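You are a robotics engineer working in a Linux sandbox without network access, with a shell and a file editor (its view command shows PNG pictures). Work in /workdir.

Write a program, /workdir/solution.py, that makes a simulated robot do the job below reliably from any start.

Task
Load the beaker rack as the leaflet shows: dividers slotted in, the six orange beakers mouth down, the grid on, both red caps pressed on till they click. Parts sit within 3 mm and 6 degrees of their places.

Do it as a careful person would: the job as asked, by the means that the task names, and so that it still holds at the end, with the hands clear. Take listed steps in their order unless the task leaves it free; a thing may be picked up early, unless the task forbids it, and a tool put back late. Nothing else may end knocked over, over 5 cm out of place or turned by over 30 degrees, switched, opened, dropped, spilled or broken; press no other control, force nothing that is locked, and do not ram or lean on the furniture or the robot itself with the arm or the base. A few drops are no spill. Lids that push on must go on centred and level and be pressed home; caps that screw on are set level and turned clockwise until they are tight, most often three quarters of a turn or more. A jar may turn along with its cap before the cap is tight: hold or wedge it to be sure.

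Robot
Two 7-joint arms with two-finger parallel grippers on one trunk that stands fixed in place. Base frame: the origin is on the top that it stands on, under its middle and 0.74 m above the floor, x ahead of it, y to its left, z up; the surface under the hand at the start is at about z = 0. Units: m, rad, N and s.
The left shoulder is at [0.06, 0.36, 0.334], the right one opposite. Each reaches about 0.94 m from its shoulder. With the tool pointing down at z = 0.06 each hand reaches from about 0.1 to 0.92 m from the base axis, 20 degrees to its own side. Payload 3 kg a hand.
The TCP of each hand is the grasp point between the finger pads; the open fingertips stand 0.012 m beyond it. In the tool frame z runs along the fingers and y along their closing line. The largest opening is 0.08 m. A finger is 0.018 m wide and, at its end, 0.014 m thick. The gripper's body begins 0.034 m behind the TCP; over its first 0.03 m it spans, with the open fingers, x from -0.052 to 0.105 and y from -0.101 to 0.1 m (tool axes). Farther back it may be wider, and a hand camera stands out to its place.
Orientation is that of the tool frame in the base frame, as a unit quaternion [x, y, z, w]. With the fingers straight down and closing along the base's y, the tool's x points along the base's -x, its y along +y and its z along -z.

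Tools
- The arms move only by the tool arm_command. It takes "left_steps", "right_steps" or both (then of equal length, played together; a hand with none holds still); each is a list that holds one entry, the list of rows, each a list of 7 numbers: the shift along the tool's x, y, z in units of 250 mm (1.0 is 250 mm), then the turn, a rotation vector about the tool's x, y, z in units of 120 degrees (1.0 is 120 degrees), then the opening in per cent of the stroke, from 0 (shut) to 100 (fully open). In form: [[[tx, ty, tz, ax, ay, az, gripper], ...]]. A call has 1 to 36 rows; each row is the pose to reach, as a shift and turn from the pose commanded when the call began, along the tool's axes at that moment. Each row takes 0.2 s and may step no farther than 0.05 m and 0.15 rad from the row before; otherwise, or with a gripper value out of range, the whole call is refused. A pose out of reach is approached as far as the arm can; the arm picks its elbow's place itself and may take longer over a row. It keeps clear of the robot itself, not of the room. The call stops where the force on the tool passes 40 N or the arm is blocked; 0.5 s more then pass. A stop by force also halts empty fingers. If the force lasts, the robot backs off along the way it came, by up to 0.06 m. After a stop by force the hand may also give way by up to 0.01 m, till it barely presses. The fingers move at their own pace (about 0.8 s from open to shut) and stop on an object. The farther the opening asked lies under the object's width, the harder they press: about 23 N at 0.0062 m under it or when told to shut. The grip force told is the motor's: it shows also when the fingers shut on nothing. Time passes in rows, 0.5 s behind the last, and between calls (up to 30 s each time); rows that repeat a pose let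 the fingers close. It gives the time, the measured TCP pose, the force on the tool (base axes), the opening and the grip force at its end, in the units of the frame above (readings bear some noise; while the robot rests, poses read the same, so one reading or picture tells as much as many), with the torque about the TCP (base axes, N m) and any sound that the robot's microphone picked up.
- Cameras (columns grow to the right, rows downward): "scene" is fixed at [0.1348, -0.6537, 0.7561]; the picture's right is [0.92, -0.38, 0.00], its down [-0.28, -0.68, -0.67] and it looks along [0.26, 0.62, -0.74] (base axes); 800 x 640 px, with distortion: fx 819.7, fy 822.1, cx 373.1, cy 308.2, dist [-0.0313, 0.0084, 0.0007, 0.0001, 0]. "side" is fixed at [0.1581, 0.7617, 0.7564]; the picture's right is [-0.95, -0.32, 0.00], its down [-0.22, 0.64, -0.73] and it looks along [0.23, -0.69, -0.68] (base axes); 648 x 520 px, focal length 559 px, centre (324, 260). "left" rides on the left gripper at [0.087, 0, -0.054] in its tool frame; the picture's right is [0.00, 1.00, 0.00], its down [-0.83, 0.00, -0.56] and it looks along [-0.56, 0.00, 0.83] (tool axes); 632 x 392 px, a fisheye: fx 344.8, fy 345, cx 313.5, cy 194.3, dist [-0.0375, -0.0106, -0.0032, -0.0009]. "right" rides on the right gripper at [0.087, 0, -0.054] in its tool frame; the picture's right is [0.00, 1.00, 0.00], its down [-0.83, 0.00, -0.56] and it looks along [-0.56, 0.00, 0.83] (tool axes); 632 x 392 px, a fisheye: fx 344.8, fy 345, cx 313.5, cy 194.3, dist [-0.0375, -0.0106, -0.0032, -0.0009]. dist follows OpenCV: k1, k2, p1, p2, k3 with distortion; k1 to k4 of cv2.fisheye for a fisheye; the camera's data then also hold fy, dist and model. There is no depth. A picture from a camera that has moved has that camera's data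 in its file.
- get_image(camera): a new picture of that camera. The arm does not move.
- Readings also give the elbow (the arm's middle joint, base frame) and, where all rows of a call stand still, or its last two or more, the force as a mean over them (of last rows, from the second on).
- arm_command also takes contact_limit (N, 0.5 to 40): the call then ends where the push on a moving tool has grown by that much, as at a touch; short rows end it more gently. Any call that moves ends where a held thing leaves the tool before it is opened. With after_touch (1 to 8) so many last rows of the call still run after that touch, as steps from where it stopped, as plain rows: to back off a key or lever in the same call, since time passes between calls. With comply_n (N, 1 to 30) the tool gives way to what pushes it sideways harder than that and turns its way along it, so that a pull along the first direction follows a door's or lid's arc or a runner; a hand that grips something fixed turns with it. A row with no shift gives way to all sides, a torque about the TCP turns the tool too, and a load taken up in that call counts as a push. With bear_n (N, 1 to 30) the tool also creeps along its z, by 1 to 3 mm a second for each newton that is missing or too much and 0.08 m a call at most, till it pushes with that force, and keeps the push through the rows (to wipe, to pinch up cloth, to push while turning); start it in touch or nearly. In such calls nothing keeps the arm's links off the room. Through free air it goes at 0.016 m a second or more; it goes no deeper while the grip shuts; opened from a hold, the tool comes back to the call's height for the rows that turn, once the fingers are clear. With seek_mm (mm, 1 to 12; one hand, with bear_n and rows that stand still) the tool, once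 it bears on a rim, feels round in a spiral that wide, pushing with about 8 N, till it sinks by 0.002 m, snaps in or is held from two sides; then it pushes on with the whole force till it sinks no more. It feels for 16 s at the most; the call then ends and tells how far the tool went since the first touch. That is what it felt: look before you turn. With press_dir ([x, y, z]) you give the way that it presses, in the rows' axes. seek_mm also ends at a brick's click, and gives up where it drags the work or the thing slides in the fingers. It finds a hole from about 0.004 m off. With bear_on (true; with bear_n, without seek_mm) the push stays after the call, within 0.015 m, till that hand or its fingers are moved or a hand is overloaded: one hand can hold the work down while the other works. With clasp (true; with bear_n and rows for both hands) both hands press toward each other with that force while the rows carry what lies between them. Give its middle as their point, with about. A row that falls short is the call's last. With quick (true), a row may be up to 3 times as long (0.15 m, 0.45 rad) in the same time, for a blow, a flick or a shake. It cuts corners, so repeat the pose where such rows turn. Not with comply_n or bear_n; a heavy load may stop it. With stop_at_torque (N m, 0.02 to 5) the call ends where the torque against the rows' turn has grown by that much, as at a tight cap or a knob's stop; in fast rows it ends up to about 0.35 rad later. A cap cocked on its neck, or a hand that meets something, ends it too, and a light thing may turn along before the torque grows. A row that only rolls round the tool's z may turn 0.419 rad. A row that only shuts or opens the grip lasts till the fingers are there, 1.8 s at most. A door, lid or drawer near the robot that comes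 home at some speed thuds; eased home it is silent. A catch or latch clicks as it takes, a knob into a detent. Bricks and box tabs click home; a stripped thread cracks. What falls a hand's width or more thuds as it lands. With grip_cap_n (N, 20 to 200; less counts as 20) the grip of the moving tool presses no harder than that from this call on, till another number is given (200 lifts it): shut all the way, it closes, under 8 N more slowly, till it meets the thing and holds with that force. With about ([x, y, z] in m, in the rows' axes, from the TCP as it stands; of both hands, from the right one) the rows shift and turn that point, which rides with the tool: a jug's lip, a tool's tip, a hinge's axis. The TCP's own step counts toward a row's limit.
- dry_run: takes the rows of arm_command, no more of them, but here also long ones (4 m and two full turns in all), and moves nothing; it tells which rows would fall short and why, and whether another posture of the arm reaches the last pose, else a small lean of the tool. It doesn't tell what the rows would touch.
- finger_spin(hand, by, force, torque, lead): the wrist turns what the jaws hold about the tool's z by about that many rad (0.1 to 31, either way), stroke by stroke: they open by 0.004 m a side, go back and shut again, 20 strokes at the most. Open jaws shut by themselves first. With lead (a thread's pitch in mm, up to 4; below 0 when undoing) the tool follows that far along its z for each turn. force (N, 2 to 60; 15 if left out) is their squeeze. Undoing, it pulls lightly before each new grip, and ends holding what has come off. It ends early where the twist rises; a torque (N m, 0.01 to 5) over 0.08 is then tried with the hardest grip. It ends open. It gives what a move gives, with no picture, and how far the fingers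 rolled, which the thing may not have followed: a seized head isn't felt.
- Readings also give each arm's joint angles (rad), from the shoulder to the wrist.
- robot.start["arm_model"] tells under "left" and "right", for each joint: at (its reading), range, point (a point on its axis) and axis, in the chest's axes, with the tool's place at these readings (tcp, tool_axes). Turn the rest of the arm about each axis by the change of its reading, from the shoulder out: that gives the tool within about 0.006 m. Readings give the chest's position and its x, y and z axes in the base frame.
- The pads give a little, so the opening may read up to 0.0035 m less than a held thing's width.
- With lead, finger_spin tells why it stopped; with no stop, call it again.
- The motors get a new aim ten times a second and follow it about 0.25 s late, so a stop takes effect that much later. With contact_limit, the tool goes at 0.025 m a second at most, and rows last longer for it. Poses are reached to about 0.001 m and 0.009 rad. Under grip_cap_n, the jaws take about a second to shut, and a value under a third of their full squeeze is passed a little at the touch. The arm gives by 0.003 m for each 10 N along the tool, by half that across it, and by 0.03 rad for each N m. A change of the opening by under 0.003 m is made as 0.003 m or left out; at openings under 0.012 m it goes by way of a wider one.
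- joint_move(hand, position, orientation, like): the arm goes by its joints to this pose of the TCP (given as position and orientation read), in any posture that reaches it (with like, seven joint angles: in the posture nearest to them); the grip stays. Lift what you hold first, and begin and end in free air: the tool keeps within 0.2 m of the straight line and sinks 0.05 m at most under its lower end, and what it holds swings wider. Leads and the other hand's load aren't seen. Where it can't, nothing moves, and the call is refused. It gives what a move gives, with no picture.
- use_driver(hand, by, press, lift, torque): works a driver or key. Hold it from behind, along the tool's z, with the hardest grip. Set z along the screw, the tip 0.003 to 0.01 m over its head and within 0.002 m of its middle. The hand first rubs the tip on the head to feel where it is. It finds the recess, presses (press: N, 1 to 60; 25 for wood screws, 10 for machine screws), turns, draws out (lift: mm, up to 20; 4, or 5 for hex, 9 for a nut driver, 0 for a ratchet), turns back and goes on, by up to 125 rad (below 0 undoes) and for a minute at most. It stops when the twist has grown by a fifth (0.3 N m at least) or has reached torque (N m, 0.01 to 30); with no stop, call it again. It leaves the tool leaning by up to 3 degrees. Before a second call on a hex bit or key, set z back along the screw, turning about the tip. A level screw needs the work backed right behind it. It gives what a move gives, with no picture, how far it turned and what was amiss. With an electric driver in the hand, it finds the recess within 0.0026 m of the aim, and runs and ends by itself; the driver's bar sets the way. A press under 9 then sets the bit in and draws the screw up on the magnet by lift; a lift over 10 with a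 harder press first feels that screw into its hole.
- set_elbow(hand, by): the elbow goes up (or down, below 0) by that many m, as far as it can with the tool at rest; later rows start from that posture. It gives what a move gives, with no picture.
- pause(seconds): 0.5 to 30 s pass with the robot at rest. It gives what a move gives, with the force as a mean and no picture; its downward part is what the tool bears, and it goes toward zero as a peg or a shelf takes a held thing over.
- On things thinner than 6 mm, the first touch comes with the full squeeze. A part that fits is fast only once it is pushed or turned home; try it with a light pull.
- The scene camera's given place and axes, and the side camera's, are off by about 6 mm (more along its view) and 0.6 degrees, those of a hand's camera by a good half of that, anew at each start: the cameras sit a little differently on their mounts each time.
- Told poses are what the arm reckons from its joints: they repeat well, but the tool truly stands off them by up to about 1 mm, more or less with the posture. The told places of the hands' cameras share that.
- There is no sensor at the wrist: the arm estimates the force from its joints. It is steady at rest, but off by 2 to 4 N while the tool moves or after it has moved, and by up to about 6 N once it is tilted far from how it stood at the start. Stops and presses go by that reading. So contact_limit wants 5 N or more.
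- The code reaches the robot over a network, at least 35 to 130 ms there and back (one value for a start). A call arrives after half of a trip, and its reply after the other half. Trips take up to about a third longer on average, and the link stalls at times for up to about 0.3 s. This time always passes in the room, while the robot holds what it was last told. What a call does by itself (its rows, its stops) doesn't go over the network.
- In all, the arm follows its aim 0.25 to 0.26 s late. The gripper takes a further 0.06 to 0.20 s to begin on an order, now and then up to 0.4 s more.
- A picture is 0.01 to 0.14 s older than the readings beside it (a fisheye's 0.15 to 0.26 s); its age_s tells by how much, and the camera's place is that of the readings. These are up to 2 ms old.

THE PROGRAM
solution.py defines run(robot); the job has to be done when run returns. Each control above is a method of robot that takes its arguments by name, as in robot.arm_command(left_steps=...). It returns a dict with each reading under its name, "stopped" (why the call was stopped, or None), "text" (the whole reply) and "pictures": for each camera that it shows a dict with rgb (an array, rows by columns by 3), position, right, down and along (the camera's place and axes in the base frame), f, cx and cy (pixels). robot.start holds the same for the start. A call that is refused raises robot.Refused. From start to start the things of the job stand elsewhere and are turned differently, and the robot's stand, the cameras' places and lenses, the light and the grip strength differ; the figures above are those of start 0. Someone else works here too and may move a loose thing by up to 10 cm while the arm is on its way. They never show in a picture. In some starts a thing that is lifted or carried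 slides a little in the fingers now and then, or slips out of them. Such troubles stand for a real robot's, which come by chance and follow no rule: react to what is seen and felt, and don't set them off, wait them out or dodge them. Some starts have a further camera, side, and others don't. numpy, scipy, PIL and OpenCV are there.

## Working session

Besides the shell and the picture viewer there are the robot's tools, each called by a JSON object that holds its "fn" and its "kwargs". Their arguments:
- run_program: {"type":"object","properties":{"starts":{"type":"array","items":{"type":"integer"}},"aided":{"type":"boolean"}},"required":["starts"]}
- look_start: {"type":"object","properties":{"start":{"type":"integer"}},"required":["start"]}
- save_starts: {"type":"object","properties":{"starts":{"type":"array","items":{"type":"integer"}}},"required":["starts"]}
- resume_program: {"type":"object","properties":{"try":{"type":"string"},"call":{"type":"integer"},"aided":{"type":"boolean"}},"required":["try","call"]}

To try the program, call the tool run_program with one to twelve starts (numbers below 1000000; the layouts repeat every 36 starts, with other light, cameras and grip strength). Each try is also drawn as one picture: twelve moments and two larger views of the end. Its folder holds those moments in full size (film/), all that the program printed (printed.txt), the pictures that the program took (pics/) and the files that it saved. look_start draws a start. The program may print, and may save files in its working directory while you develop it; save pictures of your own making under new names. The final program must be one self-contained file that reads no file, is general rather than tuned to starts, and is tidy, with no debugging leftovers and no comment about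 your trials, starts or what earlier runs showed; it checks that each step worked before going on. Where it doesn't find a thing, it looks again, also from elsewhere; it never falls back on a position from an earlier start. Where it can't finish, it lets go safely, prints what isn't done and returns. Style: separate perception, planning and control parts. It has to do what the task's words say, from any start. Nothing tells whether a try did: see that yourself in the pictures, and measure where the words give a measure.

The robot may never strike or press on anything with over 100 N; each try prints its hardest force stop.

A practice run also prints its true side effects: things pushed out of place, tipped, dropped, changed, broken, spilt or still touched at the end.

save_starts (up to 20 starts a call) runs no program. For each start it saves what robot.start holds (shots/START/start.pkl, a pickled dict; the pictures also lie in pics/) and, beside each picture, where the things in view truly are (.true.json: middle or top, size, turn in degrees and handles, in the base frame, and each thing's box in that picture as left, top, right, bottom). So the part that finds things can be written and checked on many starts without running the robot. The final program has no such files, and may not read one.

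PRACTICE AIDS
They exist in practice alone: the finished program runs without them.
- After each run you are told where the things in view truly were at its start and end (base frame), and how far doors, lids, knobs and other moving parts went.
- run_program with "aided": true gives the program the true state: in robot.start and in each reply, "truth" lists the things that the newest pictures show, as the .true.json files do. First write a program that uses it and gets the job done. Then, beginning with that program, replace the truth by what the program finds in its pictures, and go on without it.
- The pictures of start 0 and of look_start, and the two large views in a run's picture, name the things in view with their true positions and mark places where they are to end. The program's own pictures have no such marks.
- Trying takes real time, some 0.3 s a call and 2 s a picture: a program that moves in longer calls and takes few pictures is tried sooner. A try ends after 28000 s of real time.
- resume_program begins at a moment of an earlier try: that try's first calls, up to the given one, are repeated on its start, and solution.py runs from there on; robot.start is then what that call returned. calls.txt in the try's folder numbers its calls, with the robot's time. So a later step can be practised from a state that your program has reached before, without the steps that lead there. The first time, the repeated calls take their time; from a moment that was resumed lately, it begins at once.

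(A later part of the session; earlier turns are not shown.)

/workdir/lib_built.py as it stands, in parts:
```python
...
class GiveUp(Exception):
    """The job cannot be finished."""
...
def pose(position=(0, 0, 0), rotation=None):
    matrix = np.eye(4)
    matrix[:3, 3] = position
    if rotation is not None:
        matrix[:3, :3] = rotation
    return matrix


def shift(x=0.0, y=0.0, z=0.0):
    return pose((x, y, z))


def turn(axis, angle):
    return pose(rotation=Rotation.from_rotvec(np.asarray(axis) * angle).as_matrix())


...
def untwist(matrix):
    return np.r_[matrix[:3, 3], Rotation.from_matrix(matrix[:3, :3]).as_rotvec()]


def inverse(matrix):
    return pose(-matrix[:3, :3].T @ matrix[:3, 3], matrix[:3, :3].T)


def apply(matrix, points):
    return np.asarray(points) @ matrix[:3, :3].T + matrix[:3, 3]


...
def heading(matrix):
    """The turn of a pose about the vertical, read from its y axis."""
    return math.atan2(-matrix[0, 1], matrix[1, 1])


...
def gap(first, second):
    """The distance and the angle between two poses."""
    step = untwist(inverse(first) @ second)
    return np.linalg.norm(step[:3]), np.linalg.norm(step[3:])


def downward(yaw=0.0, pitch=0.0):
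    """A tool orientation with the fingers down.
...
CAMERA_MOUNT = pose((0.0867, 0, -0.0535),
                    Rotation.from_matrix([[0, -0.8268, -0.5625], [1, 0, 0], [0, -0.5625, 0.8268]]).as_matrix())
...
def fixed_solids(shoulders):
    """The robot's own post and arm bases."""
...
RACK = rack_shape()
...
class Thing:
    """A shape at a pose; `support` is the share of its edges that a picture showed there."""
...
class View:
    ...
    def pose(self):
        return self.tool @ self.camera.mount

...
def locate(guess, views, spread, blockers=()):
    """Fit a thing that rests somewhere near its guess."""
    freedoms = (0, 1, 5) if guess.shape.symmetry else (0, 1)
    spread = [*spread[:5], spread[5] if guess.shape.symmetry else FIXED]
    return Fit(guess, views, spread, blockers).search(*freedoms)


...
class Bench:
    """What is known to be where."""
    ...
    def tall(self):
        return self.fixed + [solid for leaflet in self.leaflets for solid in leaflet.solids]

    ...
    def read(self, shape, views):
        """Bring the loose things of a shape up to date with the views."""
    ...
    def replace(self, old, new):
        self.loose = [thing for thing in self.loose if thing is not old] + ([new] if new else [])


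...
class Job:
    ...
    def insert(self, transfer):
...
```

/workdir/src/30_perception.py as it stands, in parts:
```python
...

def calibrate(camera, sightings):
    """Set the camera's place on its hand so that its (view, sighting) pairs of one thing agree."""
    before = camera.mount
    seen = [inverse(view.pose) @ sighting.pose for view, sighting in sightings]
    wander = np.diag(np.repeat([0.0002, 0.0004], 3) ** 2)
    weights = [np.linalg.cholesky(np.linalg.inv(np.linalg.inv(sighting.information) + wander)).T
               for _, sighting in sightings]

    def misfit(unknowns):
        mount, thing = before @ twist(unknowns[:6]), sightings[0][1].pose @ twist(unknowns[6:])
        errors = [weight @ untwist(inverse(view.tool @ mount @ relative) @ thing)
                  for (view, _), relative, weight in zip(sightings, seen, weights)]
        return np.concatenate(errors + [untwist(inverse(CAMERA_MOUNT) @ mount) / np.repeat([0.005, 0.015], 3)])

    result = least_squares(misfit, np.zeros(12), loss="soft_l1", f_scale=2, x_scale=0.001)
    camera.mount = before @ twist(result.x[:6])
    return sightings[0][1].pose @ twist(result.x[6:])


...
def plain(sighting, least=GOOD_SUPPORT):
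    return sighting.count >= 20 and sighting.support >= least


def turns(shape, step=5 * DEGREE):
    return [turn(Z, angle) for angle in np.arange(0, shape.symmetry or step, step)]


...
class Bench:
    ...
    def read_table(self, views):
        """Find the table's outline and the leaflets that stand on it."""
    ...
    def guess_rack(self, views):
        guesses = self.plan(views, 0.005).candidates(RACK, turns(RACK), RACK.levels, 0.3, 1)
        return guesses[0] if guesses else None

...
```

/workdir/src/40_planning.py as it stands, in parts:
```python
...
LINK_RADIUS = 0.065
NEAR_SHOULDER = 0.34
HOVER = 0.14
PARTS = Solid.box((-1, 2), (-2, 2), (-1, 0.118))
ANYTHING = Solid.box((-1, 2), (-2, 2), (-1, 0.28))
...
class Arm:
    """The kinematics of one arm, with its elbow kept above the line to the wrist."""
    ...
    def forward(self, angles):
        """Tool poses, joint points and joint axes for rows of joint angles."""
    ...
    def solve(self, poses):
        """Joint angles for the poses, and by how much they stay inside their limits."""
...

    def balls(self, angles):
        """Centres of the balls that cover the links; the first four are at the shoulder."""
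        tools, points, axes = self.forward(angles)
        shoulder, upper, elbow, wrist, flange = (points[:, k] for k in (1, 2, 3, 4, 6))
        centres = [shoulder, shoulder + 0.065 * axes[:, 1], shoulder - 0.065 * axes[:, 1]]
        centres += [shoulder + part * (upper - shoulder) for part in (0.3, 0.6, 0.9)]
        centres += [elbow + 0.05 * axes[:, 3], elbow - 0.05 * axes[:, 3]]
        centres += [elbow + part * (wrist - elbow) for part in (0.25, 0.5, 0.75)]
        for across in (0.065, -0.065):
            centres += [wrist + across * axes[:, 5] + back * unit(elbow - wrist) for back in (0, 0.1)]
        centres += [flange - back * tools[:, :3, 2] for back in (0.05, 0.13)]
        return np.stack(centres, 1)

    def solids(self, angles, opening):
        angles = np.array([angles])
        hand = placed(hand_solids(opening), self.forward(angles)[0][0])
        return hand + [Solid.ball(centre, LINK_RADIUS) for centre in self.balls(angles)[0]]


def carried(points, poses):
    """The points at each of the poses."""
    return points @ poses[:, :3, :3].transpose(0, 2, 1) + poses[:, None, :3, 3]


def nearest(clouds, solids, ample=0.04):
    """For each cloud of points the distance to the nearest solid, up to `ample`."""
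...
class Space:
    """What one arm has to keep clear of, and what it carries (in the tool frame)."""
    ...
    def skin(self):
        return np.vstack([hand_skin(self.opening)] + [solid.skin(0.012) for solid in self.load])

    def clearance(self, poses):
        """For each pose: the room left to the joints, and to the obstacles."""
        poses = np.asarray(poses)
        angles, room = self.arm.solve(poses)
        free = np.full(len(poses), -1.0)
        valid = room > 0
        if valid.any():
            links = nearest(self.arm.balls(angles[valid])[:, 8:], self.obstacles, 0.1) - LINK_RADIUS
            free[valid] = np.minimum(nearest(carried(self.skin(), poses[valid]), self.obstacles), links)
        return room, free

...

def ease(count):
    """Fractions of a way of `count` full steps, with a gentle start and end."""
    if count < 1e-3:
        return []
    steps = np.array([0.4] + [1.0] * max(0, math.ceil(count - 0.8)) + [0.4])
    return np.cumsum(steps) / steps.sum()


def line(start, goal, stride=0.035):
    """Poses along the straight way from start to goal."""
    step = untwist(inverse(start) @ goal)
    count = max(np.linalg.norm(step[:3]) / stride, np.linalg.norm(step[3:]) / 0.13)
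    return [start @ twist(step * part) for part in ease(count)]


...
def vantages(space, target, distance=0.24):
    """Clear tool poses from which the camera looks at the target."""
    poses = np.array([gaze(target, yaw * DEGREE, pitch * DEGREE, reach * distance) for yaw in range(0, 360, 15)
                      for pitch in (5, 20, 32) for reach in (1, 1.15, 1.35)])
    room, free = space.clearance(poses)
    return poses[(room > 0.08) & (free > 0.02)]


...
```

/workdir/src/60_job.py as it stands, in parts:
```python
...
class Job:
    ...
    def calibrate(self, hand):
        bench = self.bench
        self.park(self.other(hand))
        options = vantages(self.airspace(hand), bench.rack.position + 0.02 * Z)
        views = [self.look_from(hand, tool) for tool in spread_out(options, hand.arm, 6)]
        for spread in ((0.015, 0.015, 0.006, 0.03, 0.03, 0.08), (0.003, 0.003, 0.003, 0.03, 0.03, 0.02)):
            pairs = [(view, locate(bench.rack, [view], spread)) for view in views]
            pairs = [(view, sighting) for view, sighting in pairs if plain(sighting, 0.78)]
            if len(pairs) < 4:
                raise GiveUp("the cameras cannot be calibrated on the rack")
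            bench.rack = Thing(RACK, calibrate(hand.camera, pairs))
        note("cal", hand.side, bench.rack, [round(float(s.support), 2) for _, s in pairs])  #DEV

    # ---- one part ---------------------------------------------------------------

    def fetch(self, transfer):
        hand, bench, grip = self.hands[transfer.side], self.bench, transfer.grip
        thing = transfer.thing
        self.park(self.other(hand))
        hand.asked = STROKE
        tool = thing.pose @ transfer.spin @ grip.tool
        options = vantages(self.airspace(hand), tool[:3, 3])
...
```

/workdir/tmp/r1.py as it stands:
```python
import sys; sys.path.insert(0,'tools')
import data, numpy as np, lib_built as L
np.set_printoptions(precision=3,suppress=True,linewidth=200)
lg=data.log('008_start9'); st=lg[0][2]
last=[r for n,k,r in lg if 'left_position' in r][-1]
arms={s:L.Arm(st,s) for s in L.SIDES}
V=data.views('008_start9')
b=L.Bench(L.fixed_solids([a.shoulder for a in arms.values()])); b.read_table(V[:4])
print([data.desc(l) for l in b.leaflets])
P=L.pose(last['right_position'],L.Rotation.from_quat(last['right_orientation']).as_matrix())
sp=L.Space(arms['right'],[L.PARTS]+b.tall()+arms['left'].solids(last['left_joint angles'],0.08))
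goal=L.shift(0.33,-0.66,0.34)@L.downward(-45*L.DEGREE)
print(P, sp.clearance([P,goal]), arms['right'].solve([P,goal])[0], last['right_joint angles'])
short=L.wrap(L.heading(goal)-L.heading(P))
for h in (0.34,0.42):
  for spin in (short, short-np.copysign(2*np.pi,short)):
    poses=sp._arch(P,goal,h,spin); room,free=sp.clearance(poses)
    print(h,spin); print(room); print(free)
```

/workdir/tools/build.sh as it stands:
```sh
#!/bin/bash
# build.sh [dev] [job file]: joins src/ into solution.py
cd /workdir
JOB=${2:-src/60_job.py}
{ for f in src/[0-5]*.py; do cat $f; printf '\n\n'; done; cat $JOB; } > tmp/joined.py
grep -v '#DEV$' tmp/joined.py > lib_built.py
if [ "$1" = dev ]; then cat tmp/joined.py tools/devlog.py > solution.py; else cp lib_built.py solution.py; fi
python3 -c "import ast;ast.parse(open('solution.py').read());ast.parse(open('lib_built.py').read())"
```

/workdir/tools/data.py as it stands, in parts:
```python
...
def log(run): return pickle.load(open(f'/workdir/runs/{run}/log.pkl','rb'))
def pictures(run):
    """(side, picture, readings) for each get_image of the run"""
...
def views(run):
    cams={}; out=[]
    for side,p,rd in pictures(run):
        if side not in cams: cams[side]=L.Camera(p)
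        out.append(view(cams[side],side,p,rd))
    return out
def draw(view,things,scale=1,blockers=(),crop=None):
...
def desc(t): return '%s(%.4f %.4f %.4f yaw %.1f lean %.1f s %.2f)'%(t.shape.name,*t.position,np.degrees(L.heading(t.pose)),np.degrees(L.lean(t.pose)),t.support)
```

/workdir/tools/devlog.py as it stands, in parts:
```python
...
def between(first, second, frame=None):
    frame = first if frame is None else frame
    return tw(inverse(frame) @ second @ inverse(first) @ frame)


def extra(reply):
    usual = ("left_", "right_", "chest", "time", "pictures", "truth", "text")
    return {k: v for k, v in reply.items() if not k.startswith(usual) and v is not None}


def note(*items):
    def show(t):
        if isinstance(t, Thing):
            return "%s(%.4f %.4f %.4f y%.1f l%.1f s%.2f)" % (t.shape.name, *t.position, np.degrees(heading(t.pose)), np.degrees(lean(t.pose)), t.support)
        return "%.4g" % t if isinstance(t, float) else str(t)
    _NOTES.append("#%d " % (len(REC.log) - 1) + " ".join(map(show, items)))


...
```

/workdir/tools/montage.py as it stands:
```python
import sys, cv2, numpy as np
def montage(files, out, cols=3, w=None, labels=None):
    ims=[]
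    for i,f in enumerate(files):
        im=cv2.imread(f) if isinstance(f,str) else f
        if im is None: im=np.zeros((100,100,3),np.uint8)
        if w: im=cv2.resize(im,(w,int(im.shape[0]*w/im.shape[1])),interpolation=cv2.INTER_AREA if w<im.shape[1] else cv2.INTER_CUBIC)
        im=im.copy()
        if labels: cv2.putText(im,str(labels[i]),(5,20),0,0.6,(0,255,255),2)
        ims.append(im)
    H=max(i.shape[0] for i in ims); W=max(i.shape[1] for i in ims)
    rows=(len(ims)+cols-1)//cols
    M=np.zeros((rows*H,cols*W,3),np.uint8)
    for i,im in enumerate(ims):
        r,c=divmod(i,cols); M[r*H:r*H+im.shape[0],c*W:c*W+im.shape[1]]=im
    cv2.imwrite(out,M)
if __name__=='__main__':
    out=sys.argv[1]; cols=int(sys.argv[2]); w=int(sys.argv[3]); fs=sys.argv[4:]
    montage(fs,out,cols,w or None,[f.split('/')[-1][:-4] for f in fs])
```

```bash
cd /workdir && python3 - <<'E'
import re
p='src/40_planning.py'; s=open(p).read()
a=s.index('    def clearance(self, poses):'); b=s.index('def ease(count):')
s=s[:a]+'''    def free(self, angles):
        """For each row of joint angles, the distance to the nearest obstacle."""
        links = nearest(self.arm.balls(angles)[:, 8:], self.obstacles, 0.1) - LINK_RADIUS
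        return np.minimum(nearest(carried(self.skin(), self.arm.forward(angles)[0]), self.obstacles), links)

    def clearance(self, poses):
        """For each pose: the room left to the joints, and to the obstacles."""
        angles, room = self.arm.solve(poses)
        free = np.full(len(angles), -1.0)
        if (room > 0).any():
            free[room > 0] = self.free(angles[room > 0])
        return room, free

    def hover(self, tool):
        """The pose straight above, at which the hand and its load pass over all parts."""
        return shift(z=max(0, HOVER - apply(tool, self.skin())[:, 2].min())) @ tool

    def route(self, start, goal, margin=0.015):
        """A clear way from start to goal, as a list of poses, or None."""
        ends, room = self.arm.solve([start, goal])
        first, last = self.free(ends)
        if room[1] < 0 or last < 0:
            return None
        for stops in self._detours(start, goal, ends):
            angles = self.arm.sweep([ends[0], *stops, ends[1]])
            rows = np.arange(len(angles))
            needed = np.minimum(margin, np.minimum(first + 0.003 * rows, last + 0.003 * rows[::-1]) - 0.003)
            if (self.free(angles) > needed).all():
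                return [*self.arm.forward(angles)[0][:-1], goal]
        return None

    def _detours(self, start, goal, ends):
        """Postures to go by, from the straight way to the widest detour."""
        yield []
        for rise in (0.03, 0.06, 0.1, 0.16, 0.24):
            angles, room = self.arm.solve(shift(z=rise) @ np.array([start, goal]))
            yield angles[room > 0]
        for posture in RAISED_POSTURES:
            raised = np.c_[ends[:, :1], [posture] * 2, ends[:, 6:]]
            yield from ([raised.mean(0)], raised[:1], raised[1:], raised)


'''+s[b:]
s=s.replace('''NEAR_SHOULDER = 0.34
''','''RAISED_POSTURES = ((-0.3, 0, 2.5, 0, 0.95), (-0.45, 0, 2.3, 0, 1.3), (-0.7, 0, 2.3, 0, 1.55))
''')
s=s.replace('''    def balls(self, angles):''','''    def sweep(self, postures):
        """Rows of joint angles after the first posture through the others, in steps that the tool may take."""
        fine = np.vstack([np.linspace(a, b, 20, endpoint=False) for a, b in zip(postures, postures[1:])] + postures[-1:])
        tools = self.forward(fine)[0]
        turned = Rotation.from_matrix(tools[:, :3, :3])
        steps = np.max([np.linalg.norm(np.diff(tools[:, :3, 3], axis=0), axis=1) / STRIDE,
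                        (turned[1:] * turned[:-1].inv()).magnitude() / SWING,
                        np.abs(np.diff(fine, axis=0)).max(1) / (1.5 * SWING)], axis=0)
        way = np.r_[0, np.cumsum(steps + 1e-4)]
        return np.array([np.interp(way[-1] * ease(way[-1]), way, joint) for joint in fine.T]).T

    def balls(self, angles):''')
s=s.replace('HOVER = 0.14\n','STRIDE, SWING = 0.035, 0.13\nHOVER = 0.14\n')
s=s.replace('def line(start, goal, stride=0.035):','def line(start, goal, stride=STRIDE):').replace('np.linalg.norm(step[3:]) / 0.13)','np.linalg.norm(step[3:]) / SWING)')
open(p,'w').write(s)
p='tools/devlog.py'; s=open(p).read()
s=s.replace('usual = ("left_", "right_",','usual = ("left", "right",')
open(p,'w').write(s)
E
tools/build.sh dev; cat >> tmp/r1.py <<'E'
E
python3 - <<'E'
import sys; sys.path.insert(0,'tools')
import data, numpy as np, lib_built as L, time
np.set_printoptions(precision=3,suppress=True,linewidth=200)
lg=data.log('008_start9'); st=lg[0][2]
last=[r for n,k,r in lg if 'left_position' in r][-1]
arms={s:L.Arm(st,s) for s in L.SIDES}
print(arms['right'].limits.T)
for p in L.RAISED_POSTURES: T=arms['right'].forward(np.array([[0,*p,0]]))[0][0]; print(T[:3,3],T[:3,2])
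b=L.Bench(L.fixed_solids([a.shoulder for a in arms.values()]))
b.leaflets=[L.Thing(L.LEAFLET,L.shift(.5517,-.03,0))]
P=L.pose(last['right_position'],L.Rotation.from_quat(last['right_orientation']).as_matrix())
sp=L.Space(arms['right'],[L.PARTS]+b.tall()+arms['left'].solids(last['left_joint angles'],0.08))
goal=L.shift(0.33,-0.66,0.34)@L.downward(-45*L.DEGREE)
t=time.time(); r=sp.route(P,goal); print(time.time()-t); print(np.array(r)[:,:3,3])
# random pairs
rng=np.random.default_rng(0)
Ps=[]
for tgt in rng.uniform((.15,-.55,0),(.55,.3,0.05),(30,3)):
    v=L.vantages(sp,tgt)
    if len(v): Ps+=list(v[rng.choice(len(v),3)])
Ps.append(goal); bad=0;t=time.time();n=[]
for k in range(200):
    a,c=rng.choice(len(Ps),2); r=sp.route(Ps[a],Ps[c]); bad+=r is None
    if r is not None: n.append(len(r))
print(bad,(time.time()-t)/200,np.mean(n))
E
```

```text
[[-2.862 -1.728 -2.862  0.105 -2.862 -0.576 -3.648]
 [ 2.862  1.728  2.862  3.037  2.862  3.124  2.077]]
[ 0.491 -0.36   0.293] [-0.009 -0.    -1.   ]
[ 0.475 -0.36   0.42 ] [-0.009 -0.    -1.   ]
[ 0.392 -0.36   0.492] [-0.009 -0.    -1.   ]
0.019768238067626953
[[ 0.262 -0.036  0.173]
 [ 0.294 -0.041  0.184]
 [ 0.325 -0.052  0.196]
 [ 0.354 -0.067  0.207]
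 [ 0.382 -0.085  0.218]
 [ 0.406 -0.107  0.228]
 [ 0.428 -0.132  0.238]
 [ 0.447 -0.16   0.247]
 [ 0.463 -0.19   0.255]
 [ 0.475 -0.221  0.262]
 [ 0.485 -0.254  0.269]
 [ 0.491 -0.287  0.276]
 [ 0.494 -0.321  0.282]
 [ 0.493 -0.355  0.287]
 [ 0.49  -0.389  0.292]
 [ 0.483 -0.423  0.297]
 [ 0.474 -0.456  0.302]
 [ 0.462 -0.488  0.307]
 [ 0.448 -0.519  0.312]
 [ 0.43  -0.549  0.317]
 [ 0.411 -0.577  0.322]
 [ 0.39  -0.604  0.327]
 [ 0.366 -0.629  0.332]
 [ 0.341 -0.651  0.338]
 [ 0.33  -0.66   0.34 ]]
0 0.017966580390930176 17.54
```

{"fn": "run_program", "kwargs": {"starts": [9], "aided": true}}

```text
start 9: the program ran to its end; ended at 140 s after 54 calls; force stops 0; side effects: none; picture: runs/009_start9/film.png
truly, at the start (base frame, m): small blue beaker rack middle [0.25, 0.001, 0.057], turned 33.0 degrees; long divider middle [0.335, 0.178, 0.036], turned 0.0 degrees; short divider middle [0.335, 0.23, 0.036], turned 0.0 degrees; short divider middle [0.335, 0.282, 0.036], turned 0.0 degrees; orange beaker middle [0.26, -0.211, 0.04], turned 6.0 degrees; orange beaker middle [0.154, -0.244, 0.04], turned -11.0 degrees; orange beaker middle [0.35, -0.22, 0.04], turned -28.0 degrees; orange beaker middle [0.304, -0.355, 0.04], turned -5.0 degrees; orange beaker middle [0.444, -0.229, 0.04], turned 14.0 degrees; orange beaker middle [0.492, -0.336, 0.04], turned -26.0 degrees; hold-down grid middle [0.466, 0.023, 0.014], turned -88.0 degrees; red locking cap middle [0.561, 0.23, 0.01], turned 62.0 degrees; red locking cap middle [0.515, 0.238, 0.01], turned 3.0 degrees; beaker rack leaflet middle [0.649, -0.032, 0.133], turned -93.0 degrees; knurled brass nozzle middle [0.479, 0.545, 0.02], turned 0.0 degrees; steel rinse arm middle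 [0.36, 0.465, 0.007], turned 0.0 degrees
truly, at the end (base frame, m): small blue beaker rack middle [0.25, 0.001, 0.057], turned 33.0 degrees; long divider middle [0.263, 0.003, 0.036], turned -114.0 degrees; short divider middle [0.335, 0.23, 0.036], turned 0.0 degrees; short divider middle [0.335, 0.282, 0.036], turned 0.0 degrees; orange beaker middle [0.26, -0.211, 0.04], turned 6.0 degrees; orange beaker middle [0.154, -0.244, 0.04], turned -11.0 degrees; orange beaker middle [0.35, -0.22, 0.04], turned -28.0 degrees; orange beaker middle [0.304, -0.355, 0.04], turned -5.0 degrees; orange beaker middle [0.444, -0.229, 0.04], turned 14.0 degrees; orange beaker middle [0.492, -0.336, 0.04], turned -26.0 degrees; hold-down grid middle [0.466, 0.023, 0.014], turned -88.0 degrees; red locking cap middle [0.561, 0.23, 0.01], turned 62.0 degrees; red locking cap middle [0.515, 0.238, 0.01], turned 3.0 degrees; bearing ring middle [0.25, 0.545, 0.005], turned 0.0 degrees; steel rinse arm middle [0.36, 0.465, 0.007], turned 0.0 degrees; beaker rack leaflet middle [0.649, -0.032, 0.133], turned -93.0 degrees
Not finished: the right arm was stopped: stopped in row 19 (right hand): the held thing left the tool; the commanded pose is now the measured one
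```

```bash
cd /workdir; cat runs/009_start9/notes.txt
```

```text
#27 cal right rack(0.2506 0.0006 0.0028 y33.0 l0.1 s0.00) [0.89, 0.96, 0.89, 0.95, 0.96, 0.97]
#41 cal left rack(0.2460 -0.0038 0.0146 y33.2 l0.2 s0.00) [0.95, 0.95, 0.9, 0.8, 0.82]
#41 survey rack(0.2460 -0.0038 0.0146 y33.2 l0.2 s0.00) divider stand(0.3398 0.2258 0.0034 y-179.8 l1.4 s0.46) short divider(0.3363 0.2812 0.0081 y-179.6 l0.8 s0.76) short divider(0.3361 0.2302 0.0103 y-179.9 l2.8 s0.94) long divider(0.3359 0.1752 0.0123 y-179.8 l1.3 s0.77) beaker(0.2662 -0.2138 0.0107 y0.0 l0.7 s0.69) beaker(0.1608 -0.2433 0.0127 y-0.0 l0.4 s0.68) beaker(0.3045 -0.3545 -0.0012 y-0.0 l0.1 s0.62) beaker(0.4923 -0.3367 -0.0006 y-0.0 l0.2 s0.57) cap(0.5620 0.2269 0.0031 y-0.0 l0.1 s0.58)
#47 pick right long divider(0.3353 0.1791 0.0114 y179.9 l1.1 s0.93) moved [0.7 -3.8 -1.0 0.3 -0.0 -0.3] grip [12.0 0.0 49.0 -0.0 -156.0 -0.0] 4.81
#50 gripped 0.004 39.7 [ 0.9 -0.9  1.9]
#51 reference 115 0.9 [-1.8 0.1 0.7 0.9 -2.8 0.4]
#54     > {'stopped': 'stopped in row 19 (right hand): the held thing left the tool; the commanded pose is now the measured one', 'heard': 'thud', 'stopped in row 19 (right hand)': 'the held thing left the tool; the commanded pose is now the measured one'}
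```

View /workdir/runs/009_start9/film.png

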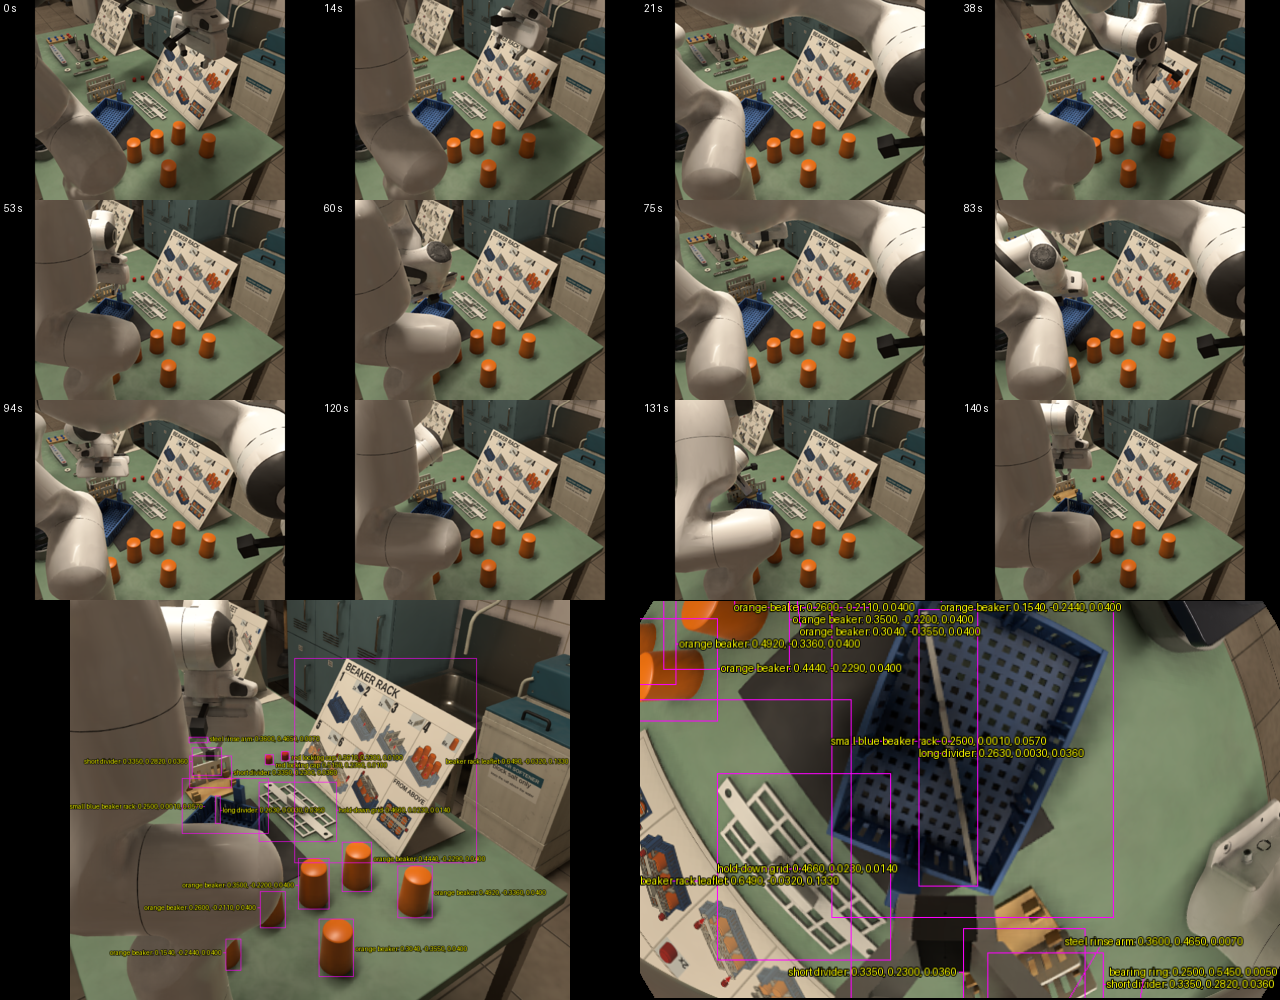

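```bash
cd /workdir && cat > tmp/c1.py <<'E'
import sys; sys.path.insert(0,'tools')
import data, numpy as np, lib_built as L, cv2
np.set_printoptions(precision=3,suppress=True,linewidth=200)
V=data.views('009_start9')
rack=L.Thing(L.RACK,L.shift(0.2506,0.0006,0.0028)@L.turn(L.Z,33*L.DEGREE))
ims=[]
for v in V[10:16]:
    s=L.locate(rack,[v],(0.015, 0.015, 0.006, 0.03, 0.03, 0.08))
    print(v.side,v.tool[:3,3],v.tool[:3,2],round(np.degrees(L.heading(v.tool))),data.desc(s),s.count, v.p['position']-v.eye)
    ims.append(data.draw(v,[s]))
cv2.imwrite('tmp/a.png',np.vstack([np.hstack(ims[k:k+2]) for k in (0,2,4)]))
E
python3 tmp/c1.py
```

```text
left [ 0.281 -0.017  0.172] [ 0.076 -0.047 -0.996] 150 rack(0.2526 -0.0018 0.0102 yaw 33.0 lean 0.2 s 0.93) 1092 [-0. -0. -0.]
left [ 0.233 -0.031  0.171] [ 0.267  0.456 -0.849] -120 rack(0.2505 -0.0007 0.0110 yaw 33.0 lean 0.1 s 0.95) 1020 [-0.  0. -0.]
left [ 0.252 -0.003  0.175] [-0.088  0.33  -0.94 ] -75 rack(0.2510 0.0016 0.0109 yaw 32.9 lean 0.1 s 0.95) 1033 [-0. -0. -0.]
left [0.22  0.019 0.172] [-0.078  0.04  -0.996] -30 rack(0.2584 0.0095 0.0104 yaw 32.9 lean 0.0 s 0.77) 1076 [-0. -0. -0.]
left [0.255 0.002 0.175] [-0.329 -0.09  -0.94 ] 15 rack(0.2390 -0.0057 0.0111 yaw 32.9 lean 0.2 s 0.80) 1004 [-0.     0.    -0.001]
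left [0.269 0.031 0.171] [-0.269 -0.457 -0.848] 60 rack(0.2400 -0.0054 0.0111 yaw 33.0 lean 0.5 s 0.81) 1017 [-0.  0. -0.]
```

```bash
cd /workdir && python3 - <<'E'
p='src/30_perception.py'; s=open(p).read()
s=s.replace('''def calibrate(camera, sightings):
    """Set the camera's place''','''def adjust_mount(camera, sightings):
    """Set the camera's place''')
s=s.replace('''def turns(shape, step''','''def calibrate(camera, views, rack):
    """Calibrate a camera on views of the rack; give the rack, or None if the views disagree."""
    wide, narrow = (0.015, 0.015, 0.008, 0.03, 0.03, 0.08), (0.004, 0.004, 0.003, 0.03, 0.03, 0.02)
    rack = max((locate(rack, [view], wide) for view in views), key=lambda s: s.support)
    before = camera.mount
    for spread in (wide, narrow, narrow):
        sightings = [locate(rack, [view], spread) for view in views]
        least = max(0.75, max(sighting.support for sighting in sightings) - 0.12)
        pairs = [pair for pair in zip(views, sightings) if plain(pair[1], least)]
        if len(pairs) < 3:
            break
        rack = Thing(RACK, adjust_mount(camera, pairs))
    else:
        if len(pairs) > 3 and max(gap(rack.pose, sighting.pose)[0] for _, sighting in pairs) < 0.0015:
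            return rack
    camera.mount = before
    return None


def turns(shape, step''')
open(p,'w').write(s)
p='src/60_job.py'; s=open(p).read()
a=s.index('        for spread in ((0.015'); b=s.index('    # ---- one part')
s=s[:a]+'''        rack = calibrate(hand.camera, views, bench.rack)
        if rack is None:
            raise GiveUp("the cameras cannot be calibrated on the rack")
        bench.rack = rack
        note("cal", hand.side, bench.rack, between(CAMERA_MOUNT, hand.camera.mount))  #DEV

'''+s[b:]
open(p,'w').write(s)
E
tools/build.sh dev; cat > tmp/c2.py <<'E'
import sys; sys.path.insert(0,'tools')
import data, numpy as np, lib_built as L, cv2, time
np.set_printoptions(precision=1,suppress=True,linewidth=200)
for run in sys.argv[1:]:
    V=data.views(run)
    b=L.Bench([]); b.read_table(V[:4]); rack=b.guess_rack(V[:4])
    for vs in (V[4:10],V[10:16]):
        t=time.time(); r=L.calibrate(vs[0].camera,vs,rack)
        print(run,vs[0].side,r and data.desc(r),L.untwist(L.inverse(L.CAMERA_MOUNT)@vs[0].camera.mount)*np.repeat([1e3,57.3],3),round(time.time()-t,1)); rack=r or rack
E
python3 tmp/c2.py 009_start9 007_start0 007_start1 007_start2
```

```text
009_start9 right rack(0.2506 0.0006 0.0028 yaw 33.0 lean 0.1 s 0.00) [ 3.6  2.   2.9 -0.  -0.2 -0.2] 7.7
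009_start9 left rack(0.2504 0.0004 0.0027 yaw 33.3 lean 0.1 s 0.00) [-1.6 -1.7  8.2 -0.1  0.2 -0.3] 7.5
007_start0 right None [0. 0. 0. 0. 0. 0.] 4.7
007_start0 left rack(0.2235 0.0676 0.0026 yaw 136.8 lean 1.4 s 0.00) [-1.1  1.6 -0.4 -0.3 -0.1 -0.3] 6.1
007_start1 right rack(0.3242 -0.2203 0.0032 yaw 90.1 lean 0.2 s 0.00) [ 0.2 -2.  -6.1 -0.5 -0.2  0.1] 3.0
007_start1 left rack(0.3253 -0.2202 0.0012 yaw 90.4 lean 0.2 s 0.00) [-3.5 -2.5  1.8 -0.2  0.5 -0.3] 2.5
007_start2 right None [0. 0. 0. 0. 0. 0.] 4.4
007_start2 left rack(0.2083 -0.0695 0.0022 yaw 4.1 lean 1.2 s 0.00) [-0.9 -0.8 -3.  -0.2  0.2 -0.2] 5.2
```

```bash
cd /workdir && sed -n 1,30p tmp/t2.py; python3 - <<'E'
import sys; sys.path.insert(0,'tools')
import data
for r in ('007_start0','007_start1','007_start2'):
    print([v[0][0] for v in data.pictures(r)])
E
```

```text
import sys,time; sys.path.insert(0,'tools')
from data import *
from lib_built import *
from montage import montage
np.set_printoptions(precision=2,suppress=True,linewidth=200)
ims=[]; OUT={}
for s in [int(a) for a in sys.argv[1:]]:
    V=views(f'007_start{s}'); S=[v for side in SIDES for v in [w for w in V if w.side==side][:2]]
    t=time.time(); plan=Plan(S,cell=0.005)
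    c=plan.candidates(RACK,[turn(Z,a) for a in np.arange(0,180,5)*DEGREE],(0.003,0.048),0.3)
    print(s,[desc(x) for x in c],'%.1fs'%(time.time()-t),[(x['centre'],x['yaw']) for x in truth(f'007_start{s}').get('small blue beaker rack',[])])
    for side in SIDES:
        C=[w for w in V if w.side==side][2:]; g=Thing(RACK,shift(z=0.002)@c[0].pose); t=time.time()
        for rnd,sp,se in ((0,[.014,.014,.006,.03,.03,.07],(0,1,5)),(1,[.004,.004,.004,.03,.03,.02],(0,1,5))):
            F=[Fit(g,[v],sp).search(*se) for v in C]
            g=Thing(RACK,calibrate(C[0].camera,list(zip(C,F))))
            if rnd==0: print('   ',side[0],[round(float(f.support),2) for f in F],end=' ')
        F=[Fit(g,[v],[.004,.004,.004,.03,.03,.02]).refine() for v in C]
        E=np.array([untwist(inverse(g.pose)@f.pose) for f in F])*[1e3,1e3,1e3,57.3,57.3,57.3]
        print([round(float(f.support),2) for f in F],'rms',np.sqrt((E**2).mean(0)),desc(g),'%.1fs'%(time.time()-t))
        ims.append(draw(C[1],[F[1]],2,crop=(632,560))); OUT[s,side]=(C[0].camera.mount,g.pose)
montage(ims[:6],'tmp/a.png',3)
if len(sys.argv)>10: pickle.dump(OUT,open('tmp/cal.pkl','wb'))
['r', 'r', 'r', 'r', 'r', 'r', 'r', 'r', 'l', 'l', 'l', 'l', 'l', 'l', 'l', 'l']
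['r', 'r', 'r', 'r', 'r', 'r', 'r', 'r', 'l', 'l', 'l', 'l', 'l', 'l', 'l', 'l']
['r', 'r', 'r', 'r', 'r', 'r', 'r', 'r', 'l', 'l', 'l', 'l', 'l', 'l', 'l', 'l']
```

{"fn": "run_program", "kwargs": {"starts": [0,2,3,15], "aided": true}}

```text
start 0: the program ran to its end; ended at 182 s after 67 calls; force stops 0; side effects: none; picture: runs/010_start0/film.png
truly, at the start (base frame, m): 
truly, at the end (base frame, m): 
Not finished: the right hand has no clear way

start 2: the program ran to its end; ended at 280 s after 109 calls; force stops 0; side effects: none; picture: runs/010_start2/film.png
truly, at the start (base frame, m): 
truly, at the end (base frame, m): 
Not finished: the left hand has no clear way

start 3: the program ran to its end; ended at 407 s after 161 calls; force stops 0; side effects: br beaker5 is still touched; picture: runs/010_start3/film.png
truly, at the start (base frame, m): 
truly, at the end (base frame, m): 
Not finished: the fingers missed the beaker

start 15: the program ran to its end; ended at 174 s after 65 calls; force stops 0; side effects: none; picture: runs/010_start15/film.png
truly, at the start (base frame, m): small blue beaker rack middle [0.272, 0.008, 0.057], turned 124.0 degrees; long divider middle [0.335, 0.228, 0.036], turned 0.0 degrees; short divider middle [0.335, 0.28, 0.036], turned 0.0 degrees; short divider middle [0.335, 0.332, 0.036], turned 0.0 degrees; orange beaker middle [0.209, -0.186, 0.04], turned -14.0 degrees; orange beaker middle [0.2, -0.293, 0.04], turned -29.0 degrees; orange beaker middle [0.32, -0.181, 0.04], turned -7.0 degrees; orange beaker middle [0.314, -0.312, 0.04], turned -12.0 degrees; orange beaker middle [0.416, -0.181, 0.04], turned 10.0 degrees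; orange beaker middle [0.402, -0.268, 0.04], turned 32.0 degrees; hold-down grid middle [0.474, 0.053, 0.014], turned -91.0 degrees; red locking cap middle [0.608, 0.294, 0.01], turned 132.0 degrees; red locking cap middle [0.49, 0.25, 0.01], turned -56.0 degrees; beaker rack leaflet middle [0.636, -0.014, 0.133], turned -89.0 degrees; knurled brass nozzle middle [0.479, 0.595, 0.02], turned 0.0 degrees
truly, at the end (base frame, m): small blue beaker rack middle [0.272, 0.008, 0.057], turned 124.0 degrees; long divider middle [0.272, 0.008, 0.036], turned -56.0 degrees; short divider middle [0.335, 0.28, 0.036], turned 0.0 degrees; short divider middle [0.335, 0.332, 0.036], turned 0.0 degrees; orange beaker middle [0.209, -0.186, 0.04], turned -14.0 degrees; orange beaker middle [0.2, -0.293, 0.04], turned -29.0 degrees; orange beaker middle [0.32, -0.181, 0.04], turned -7.0 degrees; orange beaker middle [0.314, -0.312, 0.04], turned -12.0 degrees; orange beaker middle [0.416, -0.181, 0.04], turned 10.0 degrees; orange beaker middle [0.402, -0.268, 0.04], turned 32.0 degrees; hold-down grid middle [0.474, 0.053, 0.014], turned -91.0 degrees; red locking cap middle [0.608, 0.294, 0.01], turned 132.0 degrees; red locking cap middle [0.49, 0.25, 0.01], turned -56.0 degrees; steel rinse arm middle [0.36, 0.515, 0.007], turned 0.0 degrees; spacer sleeve middle [0.315, 0.595, 0.015], turned 0.0 degrees; black thumb nut middle [0.373, 0.595, 0.009], turned 0.0 degrees
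Not finished: the right hand has no clear way
```

```bash
cd /workdir; for r in runs/010_*; do echo == $r; cut -c1-330 $r/notes.txt | grep -v survey | head -70; done
```

```text
== runs/010_start0
#27 cal right rack(0.2234 0.0677 0.0032 y136.7 l1.4 s0.00) [2.5 1.3 1.2 -0.1 -0.0 -0.1]
#41 cal left rack(0.2236 0.0676 0.0028 y137.1 l1.4 s0.00) [-1.4 1.9 -0.5 -0.3 0.0 -0.5]
#47 pick right long divider(0.3364 0.2295 0.0067 y-0.0 l1.8 s0.82) moved [0.9 -1.0 0.7 -0.4 0.0 -0.5] grip [0.0 0.0 49.0 -0.0 -168.0 -0.0] 6.27
#50 gripped 0.0041 23.7 [-0.8  1.1  0. ]
#51 reference 117 1 [0.0 0.2 -4.4 -0.1 1.5 0.2]
#55   rack 852 0.99 [0.3 0.0 0.4 0.1 -0.0 -0.4] load 52 0.92 [-2.7 -0.1 0.5 0.1 -2.5 -0.3] 0.0041
#57   rack 708 0.95 [0.1 0.1 -0.0 -0.1 -0.1 -0.0] load 105 0.97 [-0.8 -0.0 -0.9 0.5 -5.4 -0.3] 0.0041
#59 inserted False [0.2 -0.1 -0.8 -0.0 -0.1 0.1] [-1.8  1.   3.5] 0.0041 {}
#64 placed 110 0.99 [3.1 0.3 1.3 -0.1 0.2 0.1]
== runs/010_start15
#27 cal right rack(0.2717 0.0087 0.0021 y124.0 l0.1 s0.00) [1.2 0.3 -3.3 0.2 0.1 -0.4]
#41 cal left rack(0.2721 0.0085 0.0031 y124.1 l0.1 s0.00) [-1.7 0.5 0.1 0.1 0.1 -0.2]
#46 pick right long divider(0.3349 0.2304 0.0070 y-0.2 l1.8 s0.84) moved [-1.0 -1.2 0.8 -0.9 -0.0 -0.1] grip [0.0 0.0 49.0 -0.0 -168.0 -0.0] 6.26
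#49 gripped 0.0041 33 [ 0.6 -2.2  0.2]
#50 reference 52 0.96 [1.8 0.0 -2.0 -0.1 -1.7 0.2]
#54   rack 869 0.99 [0.6 0.2 -0.8 -0.0 0.0 -0.1] load 50 0.98 [-0.1 0.0 1.4 -0.0 1.4 -0.1] 0.0041
#56   rack 721 0.97 [-0.4 0.0 0.2 -0.0 -0.1 0.0] load 53 1 [1.0 0.1 -0.4 -0.1 0.4 -0.1] 0.0041
#58 inserted False [-0.1 0.3 -1.1 0.2 0.2 0.2] [ 0.7 -2.   2. ] 0.0041 {}
#63 placed 110 0.96 [-2.9 0.5 2.8 0.1 0.2 0.0]
== runs/010_start2
#27 cal right rack(0.2080 -0.0694 0.0027 y3.9 l1.3 s0.00) [-0.1 -1.0 -5.2 -0.1 0.4 0.0]
#41 cal left rack(0.2082 -0.0694 0.0017 y3.9 l1.3 s0.00) [-0.8 -1.1 -2.3 -0.2 0.2 -0.0]
#45 pick left long divider(0.3338 0.1774 0.0070 y-0.1 l0.6 s0.97) moved [-1.1 0.2 -0.9 -0.5 0.0 0.1] grip [0.0 0.0 49.0 -0.0 -168.0 -0.0] 6
#48 gripped 0.0039 42.3 [-1.1 -0.2  0.5]
#49 reference 52 0.98 [2.0 -0.1 -1.8 -0.0 -0.8 0.1]
#53   rack 842 0.97 [0.3 0.0 -0.2 -0.0 0.1 0.0] load 50 0.92 [0.1 -0.0 0.1 -0.0 0.4 0.0] 0.0039
#55   rack 760 0.99 [0.1 -0.1 0.0 -0.0 -0.1 -0.0] load 54 0.96 [0.7 -0.0 -1.0 0.0 -0.3 0.0] 0.0039
#57 inserted False [0.1 -0.3 0.2 0.0 -0.1 -0.2] [-3.8  1.5  3.2] 0.0039 {}
#62 placed 110 0.91 [-2.1 -0.9 2.9 0.1 0.3 -0.2]
#68 pick right short divider(0.3358 0.2316 0.0055 y-0.1 l1.8 s0.86) moved [0.6 -1.3 -0.8 -1.1 0.0 -0.1] grip [36.0 0.0 50.0 -0.0 -168.0 -0.0] 5.2
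#71 gripped 0.0039 41.8 [ 0.6 -1.2  0.9]
#72 reference 52 1 [0.3 -0.0 -2.6 -0.0 0.3 0.1]
#76   rack 936 0.92 [0.1 -0.3 1.1 0.0 0.1 -0.1] load 48 1 [-0.2 -0.1 1.5 -0.0 -0.8 0.0] 0.0039
#78   rack 832 0.91 [-0.2 0.2 0.1 0.0 0.0 0.0] load 50 1 [-0.0 -0.1 0.2 -0.0 -0.5 0.0] 0.0039
#80 inserted False [0.7 0.1 -0.7 -0.0 -0.0 0.1] [-0.4  0.5  1. ] 0.0039 {}
#85 placed 166 1 [-0.4 -0.6 -0.5 -0.1 0.1 -0.1]
#90 pick left short divider(0.3340 0.2824 0.0059 y-0.1 l0.4 s0.86) moved [-1.0 -0.6 -0.2 -0.8 -0.0 -0.1] grip [27.0 0.0 50.0 -0.0 -156.0 -0.0] 5.26
#93 gripped 0.0039 41.8 [-0.3  0.6  0.5]
#94 reference 50 0.92 [0.4 -0.1 -1.6 -0.0 -0.0 0.2]
#98   rack 895 0.93 [0.7 0.7 -0.8 0.0 -0.0 0.1] load 45 0.98 [-4.6 0.0 -1.4 0.0 -2.3 -0.0] 0.0039
#100   rack 817 0.89 [-0.2 -0.1 -0.3 -0.0 -0.1 0.0] load 51 0.96 [-0.0 0.0 0.1 0.0 -3.3 -0.0] 0.0039
#102 inserted False [-0.1 -0.3 -0.5 0.1 -0.1 0.2] [-2.   0.9  3.8] 0.0039 {}
#107 placed 158 1 [-0.6 0.3 -0.6 -0.0 -0.1 0.4]
== runs/010_start3
#27 cal right rack(0.1765 0.0301 0.0024 y108.2 l1.7 s0.00) [0.2 3.5 -0.1 0.1 -0.2 0.2]
#41 cal left rack(0.1768 0.0296 0.0028 y108.2 l1.7 s0.00) [-0.3 1.8 -2.2 0.4 0.2 0.0]
#47 pick right long divider(0.2835 0.2289 0.0063 y0.0 l0.2 s0.97) moved [-0.8 -2.3 0.2 -2.1 -0.0 -0.0] grip [0.0 0.0 49.0 -0.0 -168.0 -0.0] 6.25
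#50 gripped 0.004 41.1 [-0.3 -2.1 -0.4]
#51 reference 48 0.96 [-5.1 0.2 -1.1 0.0 0.7 -0.0]
#55   rack 854 0.99 [0.6 -0.1 -0.2 -0.0 0.0 -0.0] load 50 0.96 [-0.7 0.0 -0.9 0.0 -1.4 0.0] 0.004
#57   rack 717 0.98 [0.0 0.3 -0.2 -0.0 -0.1 -0.0] load 50 0.96 [-0.4 -0.0 -1.7 0.0 -2.1 0.1] 0.004
#59 inserted False [1.2 -0.7 -0.3 0.1 0.2 0.0] [-2.8 -0.4  2.7] 0.004 {}
#64 placed 253 0.98 [1.4 -0.7 1.2 0.1 0.2 0.0]
#68 pick right short divider(0.2854 0.2802 0.0056 y0.1 l0.4 s1.00) moved [0.8 -1.0 0.1 -0.6 -0.0 -0.0] grip [-36.0 0.0 50.0 0.0 168.0 0.0] 5.23
#71 gripped 0.004 41 [0.8 1.1 2. ]
#72 reference 60 0.98 [-2.8 0.2 -0.4 0.0 1.7 0.0]
#76   rack 803 0.89 [-0.0 -0.4 -0.1 0.0 0.0 0.1] load 58 0.98 [0.5 -0.0 -0.4 0.0 -0.2 0.0] 0.004
#78   rack 622 0.83 [-0.2 0.1 0.1 0.1 0.1 0.0] load 58 0.97 [0.7 -0.0 -0.7 0.0 -0.4 -0.0] 0.004
#80 inserted False [0.1 -0.4 -0.4 -0.1 -0.2 -0.2] [0.4 0.7 0.5] 0.004 {}
#85 placed 74 1 [-0.9 -0.2 -0.1 -0.0 0.2 -0.1]
#89 pick right short divider(0.2842 0.3322 0.0051 y0.1 l0.5 s0.99) moved [-0.2 -1.2 -0.4 -0.6 -0.1 -0.1] grip [-36.0 0.0 50.0 0.0 168.0 0.0] 5.23
#92 gripped 0.004 41.4 [-1.6 -1.  -0.8]
#93 reference 60 1 [-1.6 0.2 -1.6 0.1 1.5 0.0]
#97   rack 760 0.87 [0.5 0.7 -0.1 -0.0 -0.1 0.1] load 60 0.97 [0.2 -0.0 -0.2 -0.1 -0.2 0.1] 0.004
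#99   rack 569 0.8 [-0.4 -0.4 0.0 -0.0 0.0 0.0] load 60 1 [0.2 -0.0 -0.3 0.0 -0.1 0.0] 0.004
#101 inserted False [0.1 -0.5 -0.4 -0.2 -0.1 -0.3] [-1.2 -0.3  2.2] 0.004 {}
#106 placed 135 1 [-1.4 -0.3 -0.9 0.3 0.3 -0.2]
#113 pick left beaker(0.4364 -0.1700 -0.0006 y0.0 l0.2 s1.00) moved [-0.2 -0.6 0.8 0.1 -0.0 0.0] grip [0.0 0.0 74.0 0.0 180.0 0.0] 6.05
#116 gripped 0.0476 41.3 [ 2.3 -0.3 -0.5]
#117 reference 69 0.81 [-0.5 -0.1 -0.9 0.2 0.3 -0.1]
#121   rack 427 0.88 [-0.2 -0.3 0.2 -0.0 0.0 -0.1] load 69 1 [-0.2 -0.0 0.2 -0.1 0.2 0.1] 0.0476
#123   rack 333 0.81 [-0.2 0.5 0.3 0.1 0.0 0.2] load 70 1 [0.2 -0.0 0.0 0.1 -0.1 -0.0] 0.0476
#125 inserted False [-0.4 0.4 -1.1 -0.0 0.1 -0.2] [ 1.8  1.1 -0.5] 0.0476 {}
#130 placed 63 0.86 [0.3 -1.0 -1.9 1.1 -0.0 0.0]
#135 pick left beaker(0.3114 -0.2706 -0.0010 y-0.0 l0.2 s1.00) moved [-1.0 -0.3 1.5 0.1 0.1 0.0] grip [0.0 0.0 74.0 0.0 180.0 0.0] 5.88
#138 gripped 0.0472 41.1 [-1.8  1.2 -1.7]
#139 reference 64 0.92 [-0.4 -0.1 -1.5 0.0 0.8 -0.0]
#143   rack 613 0.89 [0.4 -0.4 -0.1 1.0 -0.3 -0.1] load 64 0.97 [-0.6 -0.0 0.1 0.0 0.8 -0.1] 0.0472
#145   rack 428 0.86 [-0.0 0.5 -0.1 0.4 -0.1 0.0] load 65 1 [-0.0 -0.1 -0.1 -0.1 0.3 -0.2] 0.0472
#147 inserted False [-0.3 0.1 -1.2 -0.3 -0.1 -0.0] [ 0.7 -0.8 -0.3] 0.0472 {}
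#152 placed 68 0.82 [-0.9 -1.3 0.7 -0.2 0.2 0.0]
#158 pick right beaker(0.4117 -0.2846 -0.0012 y-0.0 l0.3 s1.00) moved [0.1 -0.4 0.6 -0.0 -0.3 0.0] grip [0.0 0.0 74.0 0.0 180.0 0.0] 5.55
#161 gripped 0.0464 41.3 [0.9 2.  1.8]
```

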